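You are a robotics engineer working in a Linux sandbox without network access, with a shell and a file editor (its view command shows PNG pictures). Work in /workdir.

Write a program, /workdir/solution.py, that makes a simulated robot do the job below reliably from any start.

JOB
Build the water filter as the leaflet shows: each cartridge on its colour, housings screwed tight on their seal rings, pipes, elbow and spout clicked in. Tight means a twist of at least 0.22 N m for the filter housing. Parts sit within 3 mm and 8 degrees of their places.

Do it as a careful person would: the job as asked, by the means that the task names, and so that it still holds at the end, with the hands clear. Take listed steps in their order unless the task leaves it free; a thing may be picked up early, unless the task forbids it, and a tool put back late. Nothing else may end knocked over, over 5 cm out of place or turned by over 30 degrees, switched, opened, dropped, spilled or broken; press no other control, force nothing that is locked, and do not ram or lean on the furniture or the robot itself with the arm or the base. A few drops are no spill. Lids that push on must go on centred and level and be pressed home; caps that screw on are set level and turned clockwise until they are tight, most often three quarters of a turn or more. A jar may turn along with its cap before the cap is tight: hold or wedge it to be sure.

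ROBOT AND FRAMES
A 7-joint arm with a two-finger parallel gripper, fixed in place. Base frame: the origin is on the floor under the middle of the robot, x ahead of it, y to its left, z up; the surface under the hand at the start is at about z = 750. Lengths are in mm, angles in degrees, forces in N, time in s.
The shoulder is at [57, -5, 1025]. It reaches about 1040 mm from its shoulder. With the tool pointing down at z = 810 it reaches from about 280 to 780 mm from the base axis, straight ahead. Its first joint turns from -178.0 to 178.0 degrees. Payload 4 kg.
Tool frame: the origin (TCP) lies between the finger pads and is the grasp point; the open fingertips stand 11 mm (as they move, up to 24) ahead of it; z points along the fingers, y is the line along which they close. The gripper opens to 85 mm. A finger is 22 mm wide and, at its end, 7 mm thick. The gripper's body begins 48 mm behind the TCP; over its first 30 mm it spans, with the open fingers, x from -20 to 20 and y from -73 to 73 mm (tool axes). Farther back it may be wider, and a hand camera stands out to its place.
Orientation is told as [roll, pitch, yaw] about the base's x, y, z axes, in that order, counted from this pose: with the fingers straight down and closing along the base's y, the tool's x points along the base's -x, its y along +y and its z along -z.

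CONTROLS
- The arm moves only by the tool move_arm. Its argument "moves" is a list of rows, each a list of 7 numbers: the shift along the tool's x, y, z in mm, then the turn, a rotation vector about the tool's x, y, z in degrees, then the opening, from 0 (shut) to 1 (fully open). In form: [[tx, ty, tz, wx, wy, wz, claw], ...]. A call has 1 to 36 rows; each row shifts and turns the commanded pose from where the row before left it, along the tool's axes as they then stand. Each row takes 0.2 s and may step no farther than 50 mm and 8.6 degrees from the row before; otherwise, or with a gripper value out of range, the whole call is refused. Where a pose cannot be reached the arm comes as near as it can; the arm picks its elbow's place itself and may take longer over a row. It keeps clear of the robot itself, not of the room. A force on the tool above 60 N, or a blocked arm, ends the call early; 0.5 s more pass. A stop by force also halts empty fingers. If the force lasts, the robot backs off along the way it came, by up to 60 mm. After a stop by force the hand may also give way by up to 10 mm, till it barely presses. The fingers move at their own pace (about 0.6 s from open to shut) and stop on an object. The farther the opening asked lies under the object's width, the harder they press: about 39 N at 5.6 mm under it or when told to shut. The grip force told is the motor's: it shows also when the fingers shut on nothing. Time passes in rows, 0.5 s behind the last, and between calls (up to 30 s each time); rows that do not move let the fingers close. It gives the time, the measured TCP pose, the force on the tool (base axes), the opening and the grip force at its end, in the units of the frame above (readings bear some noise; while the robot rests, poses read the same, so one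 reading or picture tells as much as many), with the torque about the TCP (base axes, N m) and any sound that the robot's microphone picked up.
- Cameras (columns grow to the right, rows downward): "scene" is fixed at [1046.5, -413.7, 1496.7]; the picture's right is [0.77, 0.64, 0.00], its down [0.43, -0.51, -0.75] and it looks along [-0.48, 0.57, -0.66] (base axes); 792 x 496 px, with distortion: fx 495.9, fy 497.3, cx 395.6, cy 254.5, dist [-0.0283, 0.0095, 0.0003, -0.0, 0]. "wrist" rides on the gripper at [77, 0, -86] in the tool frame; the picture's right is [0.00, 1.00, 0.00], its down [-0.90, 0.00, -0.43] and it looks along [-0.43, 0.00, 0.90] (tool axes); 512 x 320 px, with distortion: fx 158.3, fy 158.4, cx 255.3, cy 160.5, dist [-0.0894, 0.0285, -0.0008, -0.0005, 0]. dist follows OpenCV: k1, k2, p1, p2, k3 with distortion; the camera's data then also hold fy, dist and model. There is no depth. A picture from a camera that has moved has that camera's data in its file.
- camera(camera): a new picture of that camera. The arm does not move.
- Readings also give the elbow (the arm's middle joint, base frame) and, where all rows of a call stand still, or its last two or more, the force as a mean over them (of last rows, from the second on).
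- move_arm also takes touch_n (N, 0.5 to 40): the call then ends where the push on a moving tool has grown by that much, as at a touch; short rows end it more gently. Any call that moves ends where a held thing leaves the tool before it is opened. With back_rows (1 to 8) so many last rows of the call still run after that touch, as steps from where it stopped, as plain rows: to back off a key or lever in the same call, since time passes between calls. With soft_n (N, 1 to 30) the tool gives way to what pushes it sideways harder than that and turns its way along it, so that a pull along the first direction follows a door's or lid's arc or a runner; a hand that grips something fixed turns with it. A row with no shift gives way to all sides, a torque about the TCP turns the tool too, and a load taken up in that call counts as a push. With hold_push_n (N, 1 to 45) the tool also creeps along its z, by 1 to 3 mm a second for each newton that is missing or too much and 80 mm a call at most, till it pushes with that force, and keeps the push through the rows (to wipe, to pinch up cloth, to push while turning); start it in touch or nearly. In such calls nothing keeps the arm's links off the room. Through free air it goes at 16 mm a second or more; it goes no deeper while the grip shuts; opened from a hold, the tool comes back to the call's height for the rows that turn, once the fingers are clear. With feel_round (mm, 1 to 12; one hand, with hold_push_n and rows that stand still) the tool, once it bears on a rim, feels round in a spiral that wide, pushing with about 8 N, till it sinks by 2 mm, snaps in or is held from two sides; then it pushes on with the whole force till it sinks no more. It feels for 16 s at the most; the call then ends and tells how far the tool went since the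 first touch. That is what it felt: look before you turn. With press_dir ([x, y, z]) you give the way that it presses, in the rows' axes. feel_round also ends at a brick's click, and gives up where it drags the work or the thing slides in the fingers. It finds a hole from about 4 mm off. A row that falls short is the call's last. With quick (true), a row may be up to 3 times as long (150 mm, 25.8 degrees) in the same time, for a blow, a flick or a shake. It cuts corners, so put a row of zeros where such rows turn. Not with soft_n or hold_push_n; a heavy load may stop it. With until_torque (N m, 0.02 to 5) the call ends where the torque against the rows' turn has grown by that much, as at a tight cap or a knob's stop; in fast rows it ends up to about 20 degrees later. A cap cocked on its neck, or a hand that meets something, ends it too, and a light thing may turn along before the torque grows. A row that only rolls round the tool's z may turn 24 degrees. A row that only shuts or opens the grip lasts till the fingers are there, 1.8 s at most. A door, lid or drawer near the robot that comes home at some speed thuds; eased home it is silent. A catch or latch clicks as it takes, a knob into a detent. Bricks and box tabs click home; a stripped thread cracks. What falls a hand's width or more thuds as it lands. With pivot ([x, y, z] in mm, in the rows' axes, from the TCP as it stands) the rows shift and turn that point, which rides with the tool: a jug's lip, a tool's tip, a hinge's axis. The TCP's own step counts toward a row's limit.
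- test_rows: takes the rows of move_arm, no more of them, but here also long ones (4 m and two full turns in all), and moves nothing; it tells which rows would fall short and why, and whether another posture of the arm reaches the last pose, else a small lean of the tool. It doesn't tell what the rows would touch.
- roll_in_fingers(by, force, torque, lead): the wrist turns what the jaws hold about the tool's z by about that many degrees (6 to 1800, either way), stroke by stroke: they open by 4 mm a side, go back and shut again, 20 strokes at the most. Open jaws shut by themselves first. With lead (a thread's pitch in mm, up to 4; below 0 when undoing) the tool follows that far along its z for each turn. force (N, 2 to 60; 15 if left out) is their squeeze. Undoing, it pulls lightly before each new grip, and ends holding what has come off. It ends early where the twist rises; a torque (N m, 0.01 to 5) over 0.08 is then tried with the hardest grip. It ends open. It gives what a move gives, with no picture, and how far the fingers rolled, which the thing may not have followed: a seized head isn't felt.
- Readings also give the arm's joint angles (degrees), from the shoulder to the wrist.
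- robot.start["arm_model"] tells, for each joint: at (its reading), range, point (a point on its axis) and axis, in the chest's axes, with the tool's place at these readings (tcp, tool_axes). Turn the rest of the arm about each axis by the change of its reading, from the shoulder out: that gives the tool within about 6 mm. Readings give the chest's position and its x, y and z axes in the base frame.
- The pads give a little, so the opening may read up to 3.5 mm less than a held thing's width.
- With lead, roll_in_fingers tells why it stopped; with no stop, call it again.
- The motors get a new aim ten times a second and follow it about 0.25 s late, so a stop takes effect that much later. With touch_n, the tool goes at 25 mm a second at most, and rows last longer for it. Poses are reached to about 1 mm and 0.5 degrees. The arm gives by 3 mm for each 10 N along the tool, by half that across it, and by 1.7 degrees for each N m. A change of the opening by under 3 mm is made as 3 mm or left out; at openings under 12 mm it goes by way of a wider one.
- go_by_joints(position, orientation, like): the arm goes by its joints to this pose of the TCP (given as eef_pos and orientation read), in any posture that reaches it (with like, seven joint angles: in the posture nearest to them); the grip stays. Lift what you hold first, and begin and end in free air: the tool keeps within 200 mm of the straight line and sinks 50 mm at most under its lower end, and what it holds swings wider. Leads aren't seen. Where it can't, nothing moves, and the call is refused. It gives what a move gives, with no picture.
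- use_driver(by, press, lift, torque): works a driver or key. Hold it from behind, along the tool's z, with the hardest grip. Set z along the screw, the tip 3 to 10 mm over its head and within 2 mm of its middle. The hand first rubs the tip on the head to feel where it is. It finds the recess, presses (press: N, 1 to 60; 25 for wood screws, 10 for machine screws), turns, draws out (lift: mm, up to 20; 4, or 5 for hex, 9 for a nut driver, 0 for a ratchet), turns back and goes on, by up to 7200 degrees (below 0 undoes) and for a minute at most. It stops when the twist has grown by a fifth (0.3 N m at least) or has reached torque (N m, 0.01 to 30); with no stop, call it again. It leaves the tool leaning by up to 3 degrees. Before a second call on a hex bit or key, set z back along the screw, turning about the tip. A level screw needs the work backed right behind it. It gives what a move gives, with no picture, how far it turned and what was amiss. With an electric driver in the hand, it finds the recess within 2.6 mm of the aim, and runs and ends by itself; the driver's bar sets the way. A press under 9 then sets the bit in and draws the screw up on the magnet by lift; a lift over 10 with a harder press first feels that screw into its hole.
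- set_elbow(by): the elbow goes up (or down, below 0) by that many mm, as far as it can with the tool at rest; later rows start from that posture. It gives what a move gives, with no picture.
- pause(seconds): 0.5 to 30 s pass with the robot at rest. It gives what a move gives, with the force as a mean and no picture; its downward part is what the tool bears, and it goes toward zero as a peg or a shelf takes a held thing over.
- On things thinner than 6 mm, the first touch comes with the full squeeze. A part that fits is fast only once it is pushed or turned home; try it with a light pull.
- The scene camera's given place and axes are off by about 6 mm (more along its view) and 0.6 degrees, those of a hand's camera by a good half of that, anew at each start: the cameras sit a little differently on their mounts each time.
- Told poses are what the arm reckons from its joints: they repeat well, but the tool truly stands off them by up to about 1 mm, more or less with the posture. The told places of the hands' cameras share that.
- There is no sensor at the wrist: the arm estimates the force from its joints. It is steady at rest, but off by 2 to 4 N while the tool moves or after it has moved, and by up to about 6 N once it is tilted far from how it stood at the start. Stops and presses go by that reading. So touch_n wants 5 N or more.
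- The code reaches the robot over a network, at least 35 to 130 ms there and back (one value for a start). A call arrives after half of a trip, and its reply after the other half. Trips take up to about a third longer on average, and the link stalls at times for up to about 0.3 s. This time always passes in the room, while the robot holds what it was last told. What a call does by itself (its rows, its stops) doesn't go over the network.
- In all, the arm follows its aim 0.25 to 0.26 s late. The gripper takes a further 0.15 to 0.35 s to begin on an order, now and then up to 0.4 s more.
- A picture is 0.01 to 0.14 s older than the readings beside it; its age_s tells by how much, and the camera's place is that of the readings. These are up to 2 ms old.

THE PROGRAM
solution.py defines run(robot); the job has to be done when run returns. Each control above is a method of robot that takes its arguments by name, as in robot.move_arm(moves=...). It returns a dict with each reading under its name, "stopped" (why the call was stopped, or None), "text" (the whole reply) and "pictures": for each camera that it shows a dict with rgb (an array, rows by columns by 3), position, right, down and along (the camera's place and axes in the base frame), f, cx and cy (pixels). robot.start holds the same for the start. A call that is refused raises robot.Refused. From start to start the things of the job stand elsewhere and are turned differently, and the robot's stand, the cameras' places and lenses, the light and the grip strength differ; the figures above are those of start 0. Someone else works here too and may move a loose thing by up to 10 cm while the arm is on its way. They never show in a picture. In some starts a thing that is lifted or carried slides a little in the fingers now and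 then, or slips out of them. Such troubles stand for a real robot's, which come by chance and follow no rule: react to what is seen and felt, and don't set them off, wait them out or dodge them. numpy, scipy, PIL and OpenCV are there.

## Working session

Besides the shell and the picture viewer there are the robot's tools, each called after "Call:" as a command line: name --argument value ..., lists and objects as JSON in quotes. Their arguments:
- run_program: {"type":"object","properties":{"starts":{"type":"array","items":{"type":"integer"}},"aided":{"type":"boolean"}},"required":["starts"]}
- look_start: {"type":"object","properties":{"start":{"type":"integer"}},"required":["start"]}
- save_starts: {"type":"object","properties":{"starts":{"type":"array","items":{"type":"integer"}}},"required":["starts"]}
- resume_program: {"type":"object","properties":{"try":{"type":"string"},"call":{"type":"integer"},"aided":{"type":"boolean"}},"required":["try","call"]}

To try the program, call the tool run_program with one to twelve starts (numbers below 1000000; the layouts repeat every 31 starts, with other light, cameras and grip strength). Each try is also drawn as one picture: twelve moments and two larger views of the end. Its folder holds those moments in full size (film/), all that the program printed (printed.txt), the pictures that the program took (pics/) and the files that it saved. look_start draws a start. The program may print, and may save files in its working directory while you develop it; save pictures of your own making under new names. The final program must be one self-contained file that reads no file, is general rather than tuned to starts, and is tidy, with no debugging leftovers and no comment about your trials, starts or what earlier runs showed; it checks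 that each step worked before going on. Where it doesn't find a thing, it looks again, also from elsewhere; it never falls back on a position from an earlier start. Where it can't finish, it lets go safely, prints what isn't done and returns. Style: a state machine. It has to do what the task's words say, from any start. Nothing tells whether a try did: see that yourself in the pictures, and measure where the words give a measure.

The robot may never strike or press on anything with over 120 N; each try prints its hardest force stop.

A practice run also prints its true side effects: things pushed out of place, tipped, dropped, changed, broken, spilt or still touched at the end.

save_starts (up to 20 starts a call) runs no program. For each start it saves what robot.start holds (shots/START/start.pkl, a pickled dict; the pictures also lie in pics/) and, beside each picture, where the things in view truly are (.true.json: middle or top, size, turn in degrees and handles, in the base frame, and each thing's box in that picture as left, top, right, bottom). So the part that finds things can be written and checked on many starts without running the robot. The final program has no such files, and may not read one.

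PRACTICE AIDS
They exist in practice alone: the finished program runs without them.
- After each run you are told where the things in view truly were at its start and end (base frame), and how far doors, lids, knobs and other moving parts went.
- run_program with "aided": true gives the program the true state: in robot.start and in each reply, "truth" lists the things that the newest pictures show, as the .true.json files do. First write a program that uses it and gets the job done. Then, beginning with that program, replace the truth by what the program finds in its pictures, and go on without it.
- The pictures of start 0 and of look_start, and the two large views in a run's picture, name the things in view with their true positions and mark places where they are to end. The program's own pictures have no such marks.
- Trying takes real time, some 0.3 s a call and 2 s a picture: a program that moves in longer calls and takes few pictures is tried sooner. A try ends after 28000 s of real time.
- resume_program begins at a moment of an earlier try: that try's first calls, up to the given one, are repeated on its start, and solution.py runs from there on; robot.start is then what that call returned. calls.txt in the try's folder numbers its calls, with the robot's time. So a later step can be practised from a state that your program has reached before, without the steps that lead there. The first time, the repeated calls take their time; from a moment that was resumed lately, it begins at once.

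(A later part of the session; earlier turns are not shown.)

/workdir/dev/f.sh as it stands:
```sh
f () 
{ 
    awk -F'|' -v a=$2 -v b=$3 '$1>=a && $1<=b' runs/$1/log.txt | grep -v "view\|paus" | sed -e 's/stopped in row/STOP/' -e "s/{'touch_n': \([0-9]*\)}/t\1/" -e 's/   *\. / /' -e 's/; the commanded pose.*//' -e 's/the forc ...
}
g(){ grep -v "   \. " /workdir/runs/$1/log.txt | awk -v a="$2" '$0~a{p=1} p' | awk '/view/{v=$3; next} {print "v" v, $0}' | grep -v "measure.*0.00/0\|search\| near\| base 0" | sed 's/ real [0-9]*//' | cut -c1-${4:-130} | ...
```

```bash
cd /workdir; . dev/f.sh; g 038_start301 "NEXT_STEP 3" 200 130 | grep -v "atseat 0.[0-3]" | grep -v " base \| inhand\|NEXT_STEP\|LOCATE" | head -60; echo ======; awk -F'|' '$1>=205' runs/038_start31006/log.txt | grep -v "view\|paus" | sed -e 's/stopped in row/STOP/' -e 's/; the commanded pose.*//' -e 's/   *\. / /' -e 's/the force on the tool changed by as much as was asked/touch/' -e "s/{'touch_n': \([0-9]*\)}/t\1/" -e 's/ Mz [-0-9.]*//' -e 's/ real [0-9]*//' | cut -c1-110
```

```text
v44 216|344  measure seal ring 1.00/200 moved [-0.0 -0.2 -1.0] at [601.5 198.6 766.2] up [-0.0, 0.0, 1.0]
v44 216|344 PLAN 3 seal ring
v44 216|344  plan seal ring seat yaw -165 cost 1.9 w6 gc0.0 lean 0>0 r 623>732
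v44 216|344 PICK 3 seal ring
v45 221|355  measure seal ring 0.99/331 moved [-0.0 -0.2 0.1] at [601.4 198.4 766.3] up [0.0, 0.0, 1.0]
v45 226|363 CARRY 3 seal ring
v46 231|372 SEAT 3 seal ring
v48 246|388 CHECK 3 seal ring
v50 252|394  atseat 0.96/164 [-0.4 1.6 12.9 -22.6 -11.1 0.1]
v50 252|394 WIPE 3 seal ring
v50 270|420 CHECK 3 seal ring
v52 276|425  atseat 0.99/179 [-1.8 2.3 9.7 -22.3 -5.0 -0.1]
v52 276|425 WIPE 3 seal ring
v52 293|449 CHECK 3 seal ring
v54 299|455  atseat 0.98/117 [-2.1 2.6 8.6 -22.6 -5.0 -0.1]
v54 299|455 WIPE 3 seal ring
v54 317|480 CHECK 3 seal ring
v56 323|486  atseat 0.98/95 [-2.8 2.6 6.1 -20.1 -11.5 -0.0]
v56 323|486 WIPE 3 seal ring
v56 341|510 CHECK 3 seal ring
v58 347|516  atseat 0.95/95 [-3.1 2.3 5.4 -17.0 -13.1 -0.0]
v58 347|516 WIPE 3 seal ring
v58 366|541 CHECK 3 seal ring
v60 372|546  atseat 0.94/216 [-2.2 3.8 12.0 -22.4 -10.8 -0.0]
v60 372|546 PRINT CHECK: the seal ring is not in its seat
v60 372|546 RECOVER 3 seal ring
v60 373|548 SURVEY 3 seal ring
v72 410|591  atseat 0.96/220 [-1.8 3.7 12.7 -23.3 -11.1 0.0]
v74 417|599  measure seal ring 0.96/241 moved [0.0 -0.0 0.2] at [596.1 451.0 806.0] up [-0.0, 0.43, 0.9]
v74 417|599 PLAN 3 seal ring
v74 417|599  plan NONE
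v74 417|599  shove ['[598.4 446.8 821.4]', '[637.9 515.3 821.4]']
v74 417|599 SHOVE 3 seal ring
v76 432|638  measure seal ring 0.95/241 moved [-0.0 -0.0 0.4] at [596.1 451.0 806.4] up [-0.0, 0.42, 0.91]
v76 432|638 PLAN 3 seal ring
v76 432|638  plan NONE
v76 432|638  shove ['[598.4 446.8 821.8]', '[637.9 515.2 821.8]']
v76 432|638 SHOVE 3 seal ring
v78 447|678  measure seal ring 0.97/241 moved [0.1 -0.0 -0.8] at [596.2 450.9 805.6] up [-0.0, 0.43, 0.9]
v78 447|678 PLAN 3 seal ring
v78 447|678  plan NONE
v78 447|678  shove ['[598.4 446.8 820.9]', '[637.9 515.2 820.9]']
v78 447|678 SHOVE 3 seal ring
v80 462|717  measure seal ring 0.95/243 moved [-0.1 0.2 0.2] at [596.1 451.1 805.7] up [0.0, 0.43, 0.9]
v80 462|717 PLAN 3 seal ring
v80 462|717  plan NONE
v80 462|717  shove ['[598.4 446.9 821.1]', '[637.9 515.3 821.1]']
v80 462|717 SHOVE 3 seal ring
v82 477|757  measure seal ring 0.96/243 moved [-0.1 -0.2 0.3] at [596.0 450.9 806.1] up [0.0, 0.43, 0.9]
v82 477|757 PLAN 3 seal ring
v82 477|757  plan NONE
v82 477|757  shove ['[598.3 446.8 821.4]', '[637.8 515.2 821.4]']
v82 477|757 SHOVE 3 seal ring
v84 492|796  measure seal ring 0.96/241 moved [0.2 -0.1 -0.5] at [596.2 450.8 805.6] up [-0.0, 0.42, 0.91]
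v84 492|796 PLAN 3 seal ring
v84 492|796  plan NONE
v84 492|796  shove ['[598.4 446.6 820.9]', '[637.9 515.0 820.9]']
v84 492|796 SHOVE 3 seal ring
v86 507|836  measure seal ring 0.96/243 moved [0.1 0.1 0.4] at [596.3 450.8 805.9] up [0.0, 0.43, 0.9]
v86 507|836 PLAN 3 seal ring
======
205|372 move 2 t11 p [626.1 164.6 841.9] F [-1.3 0.3 3.7] w 19.8 g42   
207|374  inhand 0.20/79    [-0.0 -0.0 0.0 0.0 0.0 0.0]
207|374  base 0.74/188 [0.84, 0.18, -1.3, -0.07, 0.11, 0.01]
208|375 move 3 t9 p [626.0 163.9 841.5] F [-2.6 -0.8 4.0] w 19.8 g42 STOP 3: touch
209|377 move 2  p [626.6 164.0 845.8] F [-1.7 -0.5 1.8] w 19.8 g42   
209|377  SLIDE allowed
211|379 move 3  p [626.6 163.9 842.6] F [-1.1 -0.2 1.3] w 19.8 g42   
212|381 move 3  p [626.9 163.9 841.8] F [-1.5 -0.7 4.8] w 19.8 g42   
213|382 move 3  p [626.8 163.8 841.7] F [-1.4 -0.6 8.8] w 19.8 g42   
214|383 move 3  p [626.7 163.7 841.7] F [-2.3 -1.9 13.1] w 19.8 g42   
215|384 move 4  p [627.0 163.9 841.8] F [-1.8 -0.8 6.7] w 19.8 g42   
216|386 move 3  p [627.0 164.0 841.8] F [-0.9 -0.3 4.1] w 19.8 g42   
217|387 move 2 t11 p [627.4 164.0 850.5] F [-0.1 -2.1 0.6] w 19.8 g42   
219|388  inhand 0.62/97    [-0.0 -0.0 0.0 0.0 0.0 0.0]
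219|388  base 0.77/187 [0.74, -0.61, -0.32, 0.05, -0.09, -0.11]
220|389 move 2 t9 p [624.4 163.5 845.3] F [0.5 -1.7 0.7] w 19.8 g43   
222|392 move 3  p [624.6 163.5 842.2] F [-1.0 -1.6 1.8] w 19.8 g42   
223|393 move 3  p [624.9 163.4 841.9] F [-2.2 -2.1 6.3] w 19.8 g42   
224|394 move 3  p [624.7 163.3 841.8] F [-0.8 -1.5 9.0] w 19.8 g42   
225|395 move 3  p [624.6 163.2 841.7] F [-1.9 -2.1 13.6] w 19.8 g42   
226|397 move 4  p [624.9 163.4 841.9] F [-3.0 -2.0 7.4] w 19.8 g42   
227|398 move 3  p [623.9 163.1 841.8] F [-1.1 -1.3 3.5] w 19.8 g42   
228|399 move 2 t11 p [623.6 163.1 850.1] F [-2.4 0.0 2.5] w 19.8 g42   
230|400  inhand 0.62/97    [-0.0 -0.0 0.0 0.0 0.0 0.0]
230|400  base 0.78/189 [-0.16, 0.45, 0.21, -0.01, 0.06, -0.06]
231|402 move 3 t9 p [628.7 160.7 845.3] F [-2.5 -0.4 1.8] w 19.8 g42   
233|404 move 3  p [628.4 161.0 842.4] F [-2.6 -0.2 0.7] w 19.8 g42   
234|405 move 3  p [627.6 161.6 840.5] F [-5.2 -0.0 2.7] w 19.8 g41   
235|406 move 3  p [628.0 161.6 839.1] F [-6.4 -0.8 5.7] w 19.8 g42   
236|408 move 3  p [627.4 161.6 837.5] F [-4.0 0.8 6.7] w 19.8 g42   
237|409 move 3  p [627.4 161.3 835.2] F [-3.3 0.3 7.2] w 19.8 g42   
238|410 move 3  p [627.6 161.4 835.3] F [-3.9 -0.1 5.6] w 19.8 g42   
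239|411 move 3  p [627.6 161.5 835.3] F [-2.7 0.5 3.3] w 19.8 g42   
240|413 move 1  p [627.5 161.3 834.2] F [-1.9 0.2 2.1] w 39.0 g0   
241|414 move 4  p [618.8 130.8 866.1] F [0.1 2.2 1.3] w 39.0 g0   
241|414 CHECK 0 spout
244|416 move 2  p [619.0 131.0 923.9] F [-1.6 0.0 2.6] w 39.0 g0   
245|421 move 22  p [622.2 79.6 994.4] F [0.2 -1.6 2.0] w 39.0 g0   
247|423  base 0.90/317 [0.45, 0.1, 0.12, -0.03, 0.01, -0.14]
247|423  atseat 0.69/234 [0.2 -0.2 5.3 -0.8 -1.0 -58.8]
247|423 SWIVEL 0 spout
248|426 move 1  p [622.0 79.3 994.4] F [-0.2 -1.5 2.4] w 28.5 g0   
249|430 move 20  p [622.9 146.1 925.8] F [-1.1 -1.9 1.5] w 28.5 g0   
250|433 move 4 t15 p [623.4 145.8 873.5] F [-0.2 -1.1 2.2] w 28.5 g0   
251|435 move 2 t15 p [627.0 160.6 846.7] F [0.3 -0.6 2.5] w 28.5 g0   
252|436 move 3 t9 p [629.1 167.1 834.3] F [-2.5 -1.2 2.4] w 28.5 g0   
253|438 move 1  p [629.2 167.0 834.6] F [-2.3 -1.2 2.6] w 19.8 g42   
254|438 move 2  p [629.2 167.0 834.6] F [-2.1 -1.3 2.9] w 19.8 g42   
255|441 move 11 t15 p [638.8 169.5 835.3] F [-1.7 2.1 5.2] w 19.8 g42   
256|443 move 1  p [638.4 169.5 834.5] F [-1.4 0.8 3.4] w 39.0 g0   
257|444 move 4  p [654.3 153.0 872.9] F [0.6 -3.3 0.0] w 39.0 g0   
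257|444 CHECK 0 spout
260|446 move 2  p [651.6 153.0 925.7] F [-1.5 -1.3 0.2] w 39.0 g0   
261|449 move 10  p [621.4 79.9 994.3] F [0.8 -0.6 2.9] w 39.0 g0   
263|450  base 0.87/198 [-0.0, 0.17, -0.09, 0.21, 0.08, -0.08]
263|450  atseat 0.59/251 [-0.0 -0.1 3.4 -0.3 -2.6 0.9]
263|450 NEXT_STEP 1 
```

```bash
cd /workdir; grep -n "snap" runs/038_start31006/log.txt | head -20; wc -l src/*.py
```

```text
249:190|354    . move 3  p [626.8 160.5 829.9] F [0.6 -0.1 13.8] Mz 0.03 w 19.8 g42  snap 
    98 src/a_head.py
   139 src/b_shape.py
    55 src/c_parts.py
   263 src/d_view.py
   106 src/d_w_search.py
    67 src/e_hand.py
   261 src/f_arm.py
   164 src/g_kinds.py
   284 src/h_scene.py
   313 src/i_plan.py
   108 src/j_move.py
   681 src/k_machine.py
  2539 total
```

```bash
cd /workdir; cat src/k_machine.py
```

```text
# ---------------------------------------------------------------------------------------------- the job

LIGHT_PUSH, SPOUT_PUSH, HELD_PUSH, FIRM_PUSH, WEAK_GRIP = 9.0, 10.5, 24.0, 36.0, 10.0
TIGHT, TIGHT_ENOUGH = 0.4, 0.3  # N m; the twist that a housing is screwed to, and the least that counts
PITCH, STROKE_STEP = 3.0, 7.5
WIND_UP = [0.4] * 6 + [0.8] * 4 + [1.5] * 10  # the steps of the last turn; together less than three steps of a stroke
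CAP_WIDTH, CAP_GRIP = 33.8, 114.0  # the height of the fingertips on the cap leaves the housing's dome free
MOST_TROUBLES, MOST_TRANSFERS = 10, 24

# Heights of a part's foot over the base's: where it ends, where the hand takes it, where it counts as entered and where
# it meets its seat; its free way above; and how it is held out. A ring is held out with its far side dipped.
Seating = namedtuple('Seating', 'home release entered rim rise poise', defaults=[UPRIGHT])
PLUGGED = Seating(38.3, 38.3, 45.0, SOCKET_TOP, 27.0)
SLIPPED_ON = Seating(DECK, NECK_TOP + 0.5, NECK_TOP + 3.5, NECK_TOP + 3, 20.0,
                     about((*RING_WALL, 0), turn(Y, -3)) @ shift(-0.4, 0, 0))
LOWERED_IN = Seating(DECK, DECK, DECK + 7, NECK_TOP, 35.0)
SCREWED_ON = Seating(40.5, 49.6, 51.4, NECK_TOP, 98.0)
Step = namedtuple('Step', 'kind at seating')
Origin = namedtuple('Origin', 'pose tool')  # where a part was taken, and how the hand stood

# Where a part is tried if it does not go in: along and across the line of sight.
RETRY_OFFSETS = ((0, 0), (2.2, 0), (-2.2, 0), (1.1, 1.9), (-1.1, -1.9), (4.4, 0), (-4.4, 0), (-1.1, 1.9), (1.1, -1.9),
                 (6.6, 0), (-6.6, 0))

# The slack of a part's pose in the fingers, and the slides (along x, along z, about y) from which it is sought.
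# A picture tells little of how far the shiny spout is from the camera, or of how a cartridge leans over its neck.
HELD = {kind: (0.8, 0.4, 0.8, 0.5, 0.5, 3.0) if kind in CARTRIDGES else (0.8, 0.4, 0.8, 1.5, 2.2, 3.0)
        for kind in [*KINDS, BARS]}
HELD[SPOUTS] = (0.1, 0.4, 0.1, 1.5, 0.1, 3.0)
FALLEN, SLID, LEANING = (0.4, 0.4, 4, 0.3, 0.3, 0.3), (6, 1, 6, 5, 15, 5), (0.4, 0.4, 1, 3, 3, 10)
SLIDES = ((0, 0, 0), (5, 0, 0), (-5, 0, 0), (0, 5, 0), (0, 10, 0), (0, 0, 12), (0, 0, -12), (0, 0, 25), (0, 0, -25))


class State(Enum):
    FIND_KIT = auto()
    SURVEY = auto()
    NEXT_STEP = auto()
    LOCATE = auto()
    PLAN = auto()
    SHOVE = auto()
    PICK = auto()
    CARRY = auto()
    SEAT = auto()
    SET_DOWN = auto()
    CHECK = auto()
    PRESS = auto()
    FLATTEN = auto()
    WIPE = auto()
    SWIVEL = auto()
    SCREW = auto()
    INSPECT = auto()
    RECOVER = auto()
    GIVE_UP = auto()
    END = auto()


class Builder:
    """The state machine: each state is the method of its name and returns the next state."""

    def __init__(self, robot):
        self.robot = robot
        self.arm, self.scene = Arm(robot), Scene()
        self.eye = Eye(self.arm)
        self.mover = Mover(self.arm, self.eye, self.scene)
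        self.planner = Planner(self.scene, self.arm.kinematics)
        self.steps, self.done = None, []  # the steps that are left, and (step, part) for those that are done
        self.part = self.transfer = self.origin = self.grip = self.stroke_ends = None
        self.views = []
        self.troubles = self.transfers = self.inspections = 0
        self.pressed = False

    def run(self):
        state = State.FIND_KIT
        while state is not State.END:
            try:
                state = getattr(self, state.name.lower())()
            except (Trouble, self.robot.Refused) as trouble:
                print(f'{state.name}: {trouble}')
                self.troubles += 1
                if state is State.GIVE_UP:
                    return
                state = State.GIVE_UP if self.troubles > MOST_TROUBLES else State.RECOVER

    @property
    def step(self):
        return self.steps[0]

    def seat_pose(self, step, height):
        return self.scene.base @ shift(*step.at, height)

    def offset(self, step, T):
        """How far a part's pose is from its place: a shift and a rotation vector."""
        home = self.seat_pose(step, step.seating.home)
        return min((untwist(inverse(home) @ T @ twin) for twin in step.kind.twins),
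                   key=lambda miss: np.linalg.norm(miss[3:]))

    def entered(self, step, T):
        """Whether a part with this pose stands in its seat, home or not."""
        miss, lean = self.offset(step, T), angle_between(T[:3, 2], Z)
        if step.kind is RINGS:
            return np.hypot(*miss[:2]) < 4 and lean < 30 and miss[2] + DECK < NECK_TOP + 4
        # A single stem cannot rest on the rim.
        low = step.kind.swivels or miss[2] + step.seating.home < step.seating.entered + 3.5
        return np.hypot(*miss[:2]) < 4 and lean < 14 and low

    def count_attempt(self, weight=1):
        self.transfers += weight
        if self.transfers > MOST_TRANSFERS:
            self.troubles = MOST_TROUBLES
            raise Trouble(f'the {self.step.kind.name} has been tried too often')

    # ------------------------------------------------------------------ finding things

    def find_kit(self):
        """Find the base, set the hand camera right by it, and read the order of the cartridges off its necks."""
        arm, scene, mover = self.arm, self.scene, self.mover
        scene.tray, scene.leaflet, self.eye.whites = None, None, []
        overview = View(self.robot.camera(camera='scene')['pictures']['scene'], [])
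        fit = scene.locate_base([overview], (450, 0), 750)
        radial = bearing(fit.pose[:3, 3] if fit.support > LIKELY else arm.tool[:3, 3])
        high = pointing(430 * heading(radial) + 1100 * Z, radial)
        mover.require(arm.go_by_joints(high, arm.kinematics.solve(high)[0]))
        views = [self.eye.look()]
        if fit.support < LIKELY or self.troubles:
            for side in (-50, 50, 0):
                mover.travel(turn(Z, side) @ high)
                views.append(self.eye.look())
            fit = scene.locate_base(views, (450, 0), 750)
        scene.base = fit.pose
        scene.locate_surroundings(views + [overview])
        if scene.floor(scene.base[:3, 3]) != TRAY_Z:
            raise Trouble('the tray is not found')
        deck = apply(scene.base, (0, 0, DECK))
        self.views = [mover.look_at(deck, 225, azimuth=azimuth, leans=leans)
                      for azimuth, leans in ((115, [0]), (0, [0]), (0, [35, 25, 15]), (-110, [0]), (-110, [-20]))]
        scene.base = scene.locate_base(self.views, deck, 120).pose
        self.views += self.sweep()
        scene.base = self.eye.calibrate(self.views, on_tray(scene.base))
        if scene.refit_base(self.views[:5]).support < SURE:
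            raise Trouble('the base is not found')
        scene.locate_surroundings(self.views)
        scene.map_ground(self.views)
        self.steps = ([Step(PIPES, at, PLUGGED) for at in PIPE_SEATS] + [Step(ELBOWS, INLET, PLUGGED)]
                      + [Step(RINGS, at, SLIPPED_ON) for at in NECKS]
                      + [Step(kind, at, LOWERED_IN) for kind, at in zip(scene.neck_colours(self.views[:5]), NECKS)]
                      + [Step(HOUSINGS, at, SCREWED_ON) for at in NECKS] + [Step(SPOUTS, OUTLET, PLUGGED)])
        self.find_parts()
        return State.NEXT_STEP

    def sweep(self, xs=(-340, -170, 0, 170, 340), ys=(-80, 90), height=300):
        """Views of the tray from a grid of places above it."""
        places = [(x, y, 0) for k, x in enumerate(xs) for y in ys[::(-1) ** k]]
        return [self.mover.look_at(apply(self.scene.tray, place), height) for place in places]

    def find_parts(self):
        """Find the loose parts, from further places if need be; one may already stand in its seat."""
        scene, self.part = self.scene, None
        known = [thing for thing in scene.things
                 if thing.kind in KINDS and not thing.mounted and not scene.over_base(thing.middle)]
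        fits = [scene.measure(thing, self.views) for thing in known]
        scene.things = ([thing for thing in scene.things if thing.mounted]
                        + [Thing(thing.kind, fit.pose) for thing, fit in zip(known, fits) if fit.proof > DOUBTFUL])
        if self.transfers and scene.missing(self.step.kind):
            scene.suspected = [Thing(self.step.kind, self.seat_pose(self.step, self.step.seating.rim))]
            self.search_seat(self.step)
        scene.find_missing(self.views, scene.tray[:3, 3], 600, slants=[0])
        if self.transfer and scene.missing(PIPES):
            scene.search_bars(self.views)
        if any(scene.missing(kind) for kind in KINDS):
            self.views += self.sweep((480, 255, 85, -85, -255, -480), (-150, 0, 200), 250)
            scene.find_missing(self.views, scene.tray[:3, 3], 600, least=DOUBTFUL if self.troubles < 3 else FAINT)
        scene.suspected = []

    def search_seat(self, step):
        views = self.look_at_seat(step)
        fit = max((self.seen_at_seat(step, Thing(step.kind, self.seat_pose(step, DECK) @ turn(Z, yaw)), views)
                   for yaw in range(0, 360 if step.kind.swivels else 1, 30)), key=lambda each: each.support)
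        if fit.support > (0.42 if step.kind is SPOUTS else LIKELY):
            self.scene.things.append(Thing(step.kind, fit.pose))

    def survey(self):
        """Find the base and the loose parts anew; look from further places if one is missing."""
        self.arm.set_opening(FULL_WIDTH)
        self.views = self.sweep()
        if not self.scene.follow_base(self.views):
            self.troubles += 1
            raise Trouble('the base is not found')
        self.find_parts()
        if self.steps and not self.candidates():
            self.troubles += 2
            raise Trouble(f'no {self.step.kind.name} is found')
        return State.NEXT_STEP

    def candidates(self):
        """The parts that the step can go on with; a pipe that lies on the base is cleared off first."""
        return self.scene.loose(BARS) or self.scene.loose(self.step.kind)

    def next_step(self):
        if not self.steps:
            return State.INSPECT
        loose = self.candidates()
        if not loose:
            return State.SURVEY
        home = self.seat_pose(self.step, 0)[:2, 3]
        at_seat = [thing for thing in loose if np.linalg.norm(thing.pose[:2, 3] - home) < 25]
        self.part = min(at_seat or loose, key=self.planner.ease)
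        return State.CHECK if self.part.kind is not BARS and self.entered(self.step, self.part.pose) else State.LOCATE

    def locate(self):
        """Measure the step's part closely, and see whether the parts round it are still where they were."""
        scene, part = self.scene, self.part
        self.arm.set_opening(FULL_WIDTH)
        centre = part.middle
        self.views = [self.mover.look_at(np.r_[centre[:2], TRAY_Z], aside=aside, height=250) for aside in (80, -80)]
        lost = []
        near = [thing for thing in scene.things if not thing.mounted and np.linalg.norm(thing.middle - centre) < 260]
        for thing in near:
            fit = scene.reconsider(thing, self.views) if thing is part else scene.measure(thing, self.views)
            if fit.support > LIKELY:
                thing.pose = fit.pose
            elif thing is part or (fit.support < 0.25 and fit.sought > 40):
                lost.append(thing)
        scene.things = [thing for thing in scene.things if thing not in lost]
        for thing in lost:
            scene.find_missing(self.views, thing.middle, 170, [thing.kind], least=DOUBTFUL if thing is part else LIKELY)
        if any(scene.missing(thing.kind) for thing in lost):
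            scene.ghosts += [thing.middle for thing in lost]
            raise Trouble(f'a {lost[0].kind.name} is no longer where it was')
        self.part = min(scene.loose(part.kind), key=lambda thing: np.linalg.norm(thing.middle - centre))
        return State.PLAN if np.linalg.norm(self.part.middle - centre) < 40 else State.NEXT_STEP

    # ------------------------------------------------------------------ moving a part

    def plan(self):
        self.count_attempt()
        seating = self.step.seating
        goal = Place(self.seat_pose(self.step, seating.release), seating.rise, True)
        self.transfer = self.planner.plan(self.part, goal)
        hopeless = self.transfer is NO_TRANSFER or (self.scene.snags and self.transfer.grasp.leeway)
        self.stroke_ends = self.planner.shove(self.part) if hopeless else None
        if self.transfer is NO_TRANSFER and not self.stroke_ends:
            raise Trouble(f'the {self.step.kind.name} cannot be taken')
        return State.SHOVE if self.stroke_ends else State.PICK

    def shove(self):
        """Push a part that the fingers cannot get round a little way along."""
        arm, (start, end) = self.arm, self.stroke_ends
        arm.set_opening(0)
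        self.mover.travel(backed(start, STAND_OFF))
        self.mover.require(arm.move(start, 8, touch_n=9))
        arm.move(end, 5, touch_n=10)
        blocked = np.linalg.norm((arm.tool - start)[:3, 3]) < 15
        arm.move(shift(4 * unit((start - end)[:3, 3])) @ arm.tool)
        self.mover.require(arm.move(backed(arm.tool, STAND_OFF), 12))
        self.scene.snags = self.scene.snags + [start] if blocked else []
        return State.LOCATE

    def pick(self):
        """Look once more from just before the part, then take it and lift it."""
        arm, scene, mover = self.arm, self.scene, self.mover
        _, thing, grasp, twin, place = self.transfer
        arm.set_opening(grasp.opening)
        planned = thing.pose @ twin @ grasp.pose
        mover.travel(backed(planned, STAND_OFF))
        view = self.eye.look()
        fit = scene.measure(thing, self.views + [view], square=False)
        near = scene.refit(Thing(thing.kind, fit.pose), [view], (0.7, 0.7, 0.5, 1, 1, 1), (3, 2), thing)
        if near.support < 0.33 and near.sought > 15:
            self.troubles += 1
            return State.LOCATE
        thing.pose = fit.pose @ twin
        tool = thing.pose @ grasp.pose
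        if self.planner.room(thing).hand_gap(tool, grasp.opening) < -1 - grasp.leeway:
            self.views.append(view)
            return State.PLAN
        try:
            mover.close_on(thing, grasp, tool, 11 if thing.kind is SPOUTS and not place.seat else np.inf)
            self.origin = Origin(thing.pose, tool)
            if not mover.lift(self.planner.lift(thing)):
                raise Trouble(f'the {thing.kind.name} holds fast')
        except Trouble:
            self.planner.failed.append((thing.kind, grasp))
            scene.snags.append(tool)
            raise
        self.grip, self.pressed, arm.sounds = mover.load.pose, False, ''
        return State.CARRY

    def unconfused(self, view):
        """The view less the necks if a plain cartridge is held, whose outline is lost on a floor of its colour."""
        plain = self.mover.load.shape in (SEDIMENT, CARBON)
        return view.without([apply(self.scene.base, piece) for piece in NECK_PIECES]) if plain else view
< truncated lines 292-399 >
...g
        rim = seating.rim - seating.release
        if seating is SCREWED_ON:
            self.align(seating.rise - 4)
            mover.require(arm.move(raised(self.goal_tool(), rim + 15), 10, touch_n=9))
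        self.align(rim + 9)
        for offset in RETRY_OFFSETS:
            self.align(rim + 3.5, offset)
            free = arm.settle()
            seated = self.lower_in(self.goal_tool(), free)
            arm.unload(free)
            if seated or not mover.holds() or not mover.lift(self.goal_tool()[2, 3] + rim + 9 - arm.aim[2, 3]):
                mover.let_go()
                return State.CHECK
        raise Trouble(f'the {self.step.kind.name} does not go into its seat')

    def lower_in(self, goal, free):
        """Lower the part until it rests in its seat or clicks in; where it binds, rock it under a light push.

        The smooth spout is not rocked, as it would creep in the fingers.
        """
        arm, seating = self.arm, self.step.seating
        light = LIGHT_PUSH if seating is PLUGGED else LIGHT_PUSH / 2
        push, radii = (SPOUT_PUSH, ()) if self.step.kind is SPOUTS else (light, (1.2, 1.8))
        entered = seating.entered - seating.release
        for radius in radii:
            if not arm.sink(goal, free, push, entered) and self.mover.holds():
                arm.rock((arm.tool @ self.mover.load.pose)[:3, 3], radius)
        if not arm.sink(goal, free, push, entered):
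            return False
        deep = arm.sink(goal, free, 4.5, 1.5 if seating is PLUGGED else -5)
        if deep and 'snap' not in arm.sounds and arm.force[2] - free[2] < 4:
            return False  # nothing resists: the part has gone past its seat
        if seating is PLUGGED and 'snap' not in arm.sounds:
            arm.sink(goal, free, HELD_PUSH, -3)
        return True

    def seen_at_seat(self, step, part, views):
        """The best fit of a part in its seat, at any height; on a single stem it can lean till it clicks."""
        kind, seating = step.kind, step.seating
        yaws = self.offset(step, part.pose)[5] + np.array([0, -15, 15]) if kind.swivels else [0.0]
        slack = (1.0, 1.0, 2, 8, 8, 1) if kind is RINGS else (0.3, 0.3, 2, 1.2, 1.2, 10 if kind.swivels else 1)
        guesses = [(self.seat_pose(step, height) @ turn(Z, yaw), slack, 0.0)
                   for height in np.arange(seating.home, seating.rim + 2, 4.5) for yaw in yaws]
        if kind.swivels:
            mouth = self.seat_pose(step, seating.entered - 1)
            guesses += [(mouth @ turn(heading(side), 7) @ turn(Z, yaws[0]), LEANING, 0.06)
                        for side in range(0, 360, 45)]
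        fits = [(self.scene.refit(Thing(kind, T), views, slack, NEAR, part, T), handicap)
                for T, slack, handicap in guesses]
        return max(fits, key=lambda pair: pair[0].support - pair[1])[0]

    def look_at_seat(self, step, first=()):
        seat, height = self.seat_pose(step, DECK)[:3, 3], 290 if step.kind is SPOUTS else 225
        views = list(first) + [self.mover.look_at(seat, height, aside=aside) for aside in (90, -90)[len(first):]]
        fit = self.scene.refit_base(views)
        if fit.support > LIKELY:
            self.scene.move_base(fit.pose)
        return views

    def check(self):
        """See that the part is in its seat, and what it still needs."""
        step, part, arm = self.step, self.part, self.arm
        here = [self.eye.look()] if np.linalg.norm(arm.tool[:3, 3] - part.middle) < 160 else []
        self.views = self.look_at_seat(step, here)
        fit = self.seen_at_seat(step, part, self.views)
        part.pose, miss = fit.pose, self.offset(step, fit.pose)
        if fit.support < DOUBTFUL or not self.entered(step, fit.pose):
            raise Trouble(f'the {step.kind.name} is not in its seat')
        if step.seating is SCREWED_ON:
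            return State.SCREW
        if step.seating is SLIPPED_ON and (miss[2] > 4.5 or np.hypot(*miss[3:5]) > 10):
            return State.WIPE if self.pressed or np.hypot(*miss[3:5]) > 15 else State.FLATTEN
        if step.seating is PLUGGED and 'snap' not in arm.sounds and not self.pressed:
            return State.PRESS
        if step.kind.swivels and abs(miss[5]) > 3:
            return State.SWIVEL
        return self.step_done()

    def step_done(self):
        self.part.pose, self.part.mounted = self.seat_pose(self.step, self.step.seating.home), True
        self.done.append((self.steps.pop(0), self.part))
        self.troubles = self.transfers = 0
        self.planner.failed, self.scene.snags, self.scene.ghosts = [], [], []
        self.arm.sounds = ''
        return State.NEXT_STEP

    def upright_at_home(self):
        yaw = self.offset(self.step, self.part.pose)[5] if self.step.kind.swivels else 0.0
        return self.seat_pose(self.step, self.step.seating.home) @ turn(Z, yaw)

    def hover(self, push, tool):
        """Bring the fingers to where they begin to press; returns the force that is read there."""
        self.arm.set_opening(push.opening)
        self.mover.travel(backed(tool, STAND_OFF))
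        self.mover.require(self.arm.move(tool, 12, touch_n=9))
        self.arm.set_opening(push.width)
        return self.arm.settle()

    def withdraw(self, push, free, height):
        self.arm.unload(free)
        self.arm.set_opening(push.opening)
        self.mover.require(self.arm.rise(height) and self.arm.move(backed(self.arm.tool, STAND_OFF), 15))

    def press(self):
        """Meet a plug where it leans, and push it upright and home with the fingertips."""
        arm = self.arm
        self.count_attempt(3)
        push, goal = self.planner.push(self.part, self.upright_at_home(), self.part.kind.pushes)
        lean = self.part.pose[:3, 2] * [1, 1, 0] * apply(push.pose, (0, 0, fingertip(push.width)))[2]
        free = self.hover(push, shift(lean) @ raised(goal, 12))
        arm.move(raised(goal, 12), 3, touch_n=9)
        arm.move(goal, 4, touch_n=7)
        arm.sink(goal, free, FIRM_PUSH, -6)
        self.pressed = arm.force[2] - free[2] > FIRM_PUSH and arm.tool[2, 3] - goal[2, 3] < 2.2
        self.withdraw(push, free, 5)
        return State.CHECK

    def ring_push(self, pushes):
        """The side on which the ring stands highest, the best of the pushes there, and the tool's pose at its end."""
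        self.count_attempt(1.5)
        home, side = self.upright_at_home(), bearing(-self.part.pose[:3, 2])
        twins = [turn(Z, side + more - bearing(home[:3, 0])) for more in (0, 12, -12)]
        return heading(side), *self.planner.push(self.part, home, pushes, twins)

    def flatten(self):
        """Push a ring that clings to its neck down on the deck, with a finger on either side of the neck."""
        _, push, goal = self.ring_push(STRADDLES)
        free = self.hover(push, raised(goal, 22))
        self.arm.move(goal, 3, rest=1, touch_n=10)
        self.pressed = True
        self.withdraw(push, free, 20)
        return State.CHECK

    def wipe(self):
        """Wipe a ring off the rim of its neck, outward and down; gently, unless the fingertips can lean as it does."""
        arm, (outward, push, goal) = self.arm, self.ring_push(WIPES)
        way = ((4, 9), (4, 3), (0.4, 1.5)) if goal[:3, 2] @ outward > 0.25 else ((2.8, 9), (2.8, 4.4), (0.4, 3.4))
        above, on_rim, outside = (shift(height * Z - inward * outward) @ goal for inward, height in way)
        free = self.hover(push, above)
        arm.move(on_rim, 3, rest=1, touch_n=9)
        arm.move(outside, 1, rest=1)
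        arm.sink(goal, free, LIGHT_PUSH, -3)
        self.pressed = False
        self.withdraw(push, free, 15)
        return State.CHECK

    def swivel(self):
        """Turn the part in its socket to point the way that the leaflet shows."""
        arm, mover, part = self.arm, self.mover, self.part
        self.count_attempt(2)
        part.pose = self.upright_at_home()
        _, grasp, tools = self.planner.swivel(part, -self.offset(self.step, part.pose)[5])
        arm.set_opening(grasp.opening)
        mover.travel(backed(tools[0], STAND_OFF))
        mover.close_on(part, grasp, tools[0])
        arm.follow(tools[1:], rest=1, touch_n=15)
        mover.let_go()
        return State.CHECK

    def stroke(self):
        """Tool poses on the cap of the tight housing, in steps of a clockwise stroke; the tool leans if it has to."""
        room, centre = self.planner.room(self.part), self.seat_pose(self.step, SCREWED_ON.home + CAP_GRIP)[:3, 3]

        def free(T):
            return room.hand_gap(T, CAP_WIDTH + 12) > 0 and self.arm.kinematics.solve(T, raised(T, 20)) is not None

        for lean in (0, 8, 15, 22, 30):
            grip = backed(pointing((0, 0, 11 * np.sin(np.radians(lean))), 0, lean), fingertip(CAP_WIDTH))
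            left, right = (list(takewhile(free, [shift(centre) @ turn(Z, bearing(centre) + side * angle) @ grip
                                                 for angle in np.arange(0, 128, STROKE_STEP)])) for side in (1, -1))
            if len(left) + len(right) > 16:
                return (left[::-1] + right[1:])[:-3]  # the rest is left for winding up
        raise Trouble('the housing cannot be reached')

    def tighten(self):
        """Wind the arm up against the cap in small steps with the hardest grip; tells whether it takes the twist."""
        arm = self.arm
        free = arm.torque[2]
        arm.set_opening(0)
        for angle in WIND_UP:
            if arm.torque[2] - free < TIGHT:
                arm.move(about(self.part.pose[:3, 3], turn(Z, -angle)) @ arm.aim, rest=2)
        held = arm.torque[2]
        arm.set_opening(CAP_WIDTH + 12)
        return held - arm.torque[2] > TIGHT_ENOUGH

    def screw(self):
        """Turn the housing clockwise, stroke by stroke and following its thread down, until it takes the twist."""
        arm, mover, step = self.arm, self.mover, self.step
        self.count_attempt(3)
        arc, height, tight = self.stroke(), max(self.offset(step, self.part.pose)[2], 0.0), False
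        quick = angle_between(arc[0][:3, 2], -Z) < 1
        pace = 3 if quick else 1
        arc, descent, squeeze = arc[::pace], PITCH * STROKE_STEP * pace / 360, 2.8
        arm.set_opening(CAP_WIDTH + 12)
        mover.travel(raised(arc[0], height + 20))
        arm.settle()
        mover.require(arm.move(raised(arc[0], height), 7, touch_n=9))
        for _ in range(3 + 200 // (pace * len(arc))):
            arm.set_opening(CAP_WIDTH - squeeze)  # a grip that slips before the thread can suffer
            squeeze += 0.5 * (arm.grip_force < WEAK_GRIP and squeeze < 4)
            if arm.width < CAP_WIDTH - 1.8 or arm.width > CAP_WIDTH + 3.5:
                arm.set_opening(CAP_WIDTH + 12)
                raise Trouble('the fingers did not close on the cap')
            heights = np.maximum(height - descent * np.arange(len(arc)), 0)
            stopped = not arm.follow([raised(T, h) for T, h in zip(arc, heights)][1:], until_torque=TIGHT, quick=quick)
            arm.set_opening(CAP_WIDTH + 12)
            reached = int(np.argmin([np.linalg.norm(untwist(inverse(T) @ arm.tool)[3:]) for T in arc]))
            height = heights[reached]
            tight = (stopped or height == 0) and self.tighten()
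            if tight:
                break
            mover.require(arm.follow([raised(T, height) for T in arc[reached::-1]], rest=1, quick=quick))
        mover.require(arm.rise(35, step=12))
        fit = self.seen_at_seat(step, self.part, self.look_at_seat(step))
        self.part.pose = fit.pose
        if fit.support < DOUBTFUL:
            raise Trouble('the housing is not on its neck')
        if self.offset(step, fit.pose)[2] > 2.8:
            return State.SCREW
        return self.step_done() if tight else State.LOCATE  # one that spins at the bottom has missed its thread

    # ------------------------------------------------------------------ ending

    def inspect(self):
        """See that the parts that show are still as they should be, and take the hand clear."""
        self.arm.set_opening(FULL_WIDTH)
        for at in (INLET, OUTLET):
            step, part = next((step, part) for step, part in self.done if step.at == at)
            fit = self.seen_at_seat(step, part, self.look_at_seat(step))
            miss = self.offset(step, fit.pose)
            if fit.support < DOUBTFUL or abs(miss[5]) > 5 or miss[2] > 3:
                self.inspections += 1
                self.done.remove((step, part))
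                self.steps.append(step)
                self.part, part.pose, part.mounted, self.pressed = part, fit.pose, False, False
                return State.CHECK if self.inspections < 4 else State.GIVE_UP
        self.mover.travel(self.mover.viewpoint(self.scene.base[:3, 3], 380))
        print('The water filter is built.')
        return State.END

    def way_back(self):
        """Where to put the held part down again: as it lay or, if it has slid too far, with the hand as it stood."""
        load, origin = self.mover.load, self.origin
        tool = origin.pose @ inverse(load.pose)
        reached = self.arm.kinematics.solve(tool, raised(tool, 20)) is not None
        if reached and self.mover.room().hand_gap(tool, load.width) > -1:
            return Place(origin.pose, 40.0 if load.shape is SPOUT else 20.0)
        before, now = (apply(T, load.shape.skin)[:, 2].min() for T in (origin.pose, origin.tool @ load.pose))
        return Place(raised(origin.tool @ load.pose, max(before - now, 0.0)))

    def lift_clear(self):
        """Lift the held part clear of the place that it was bound for; tells whether it came free."""
        return self.mover.lift(max(25.0, self.goal_tool()[2, 3] + self.transfer.place.rise - self.arm.aim[2, 3]))

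    def recover(self):
        """Put down what the hand holds, get clear of the parts and look at everything anew."""
        arm, mover = self.arm, self.mover
        if not mover.load or arm.width < SHUT:
            mover.carried = mover.load = None
            arm.move(backed(arm.tool, 25), 10)
        elif mover.holds() and self.origin and self.lift_clear():
            self.transfer, self.origin = self.transfer._replace(place=self.way_back()), None
            mover.travel(raised(self.goal_tool(), self.transfer.place.rise))
            self.set_down()
        else:
            free = arm.force if np.linalg.norm(arm.force) < 6 else np.zeros(3)
            arm.rise(-200, step=8, touch_n=8)
            arm.unload(free)
            mover.let_go()
        return State.FIND_KIT if self.steps is None else State.SURVEY

    def give_up(self):
        names = ['everything'] if self.steps is None else [step.kind.name for step in self.steps]
        print('Not done: ' + (', '.join(names) or 'the last inspection'))
        self.recover()
        self.mover.travel(self.mover.room().overhead(self.arm.tool, self.arm.width))
        return State.END


def run(robot):
    Builder(robot).run()
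```

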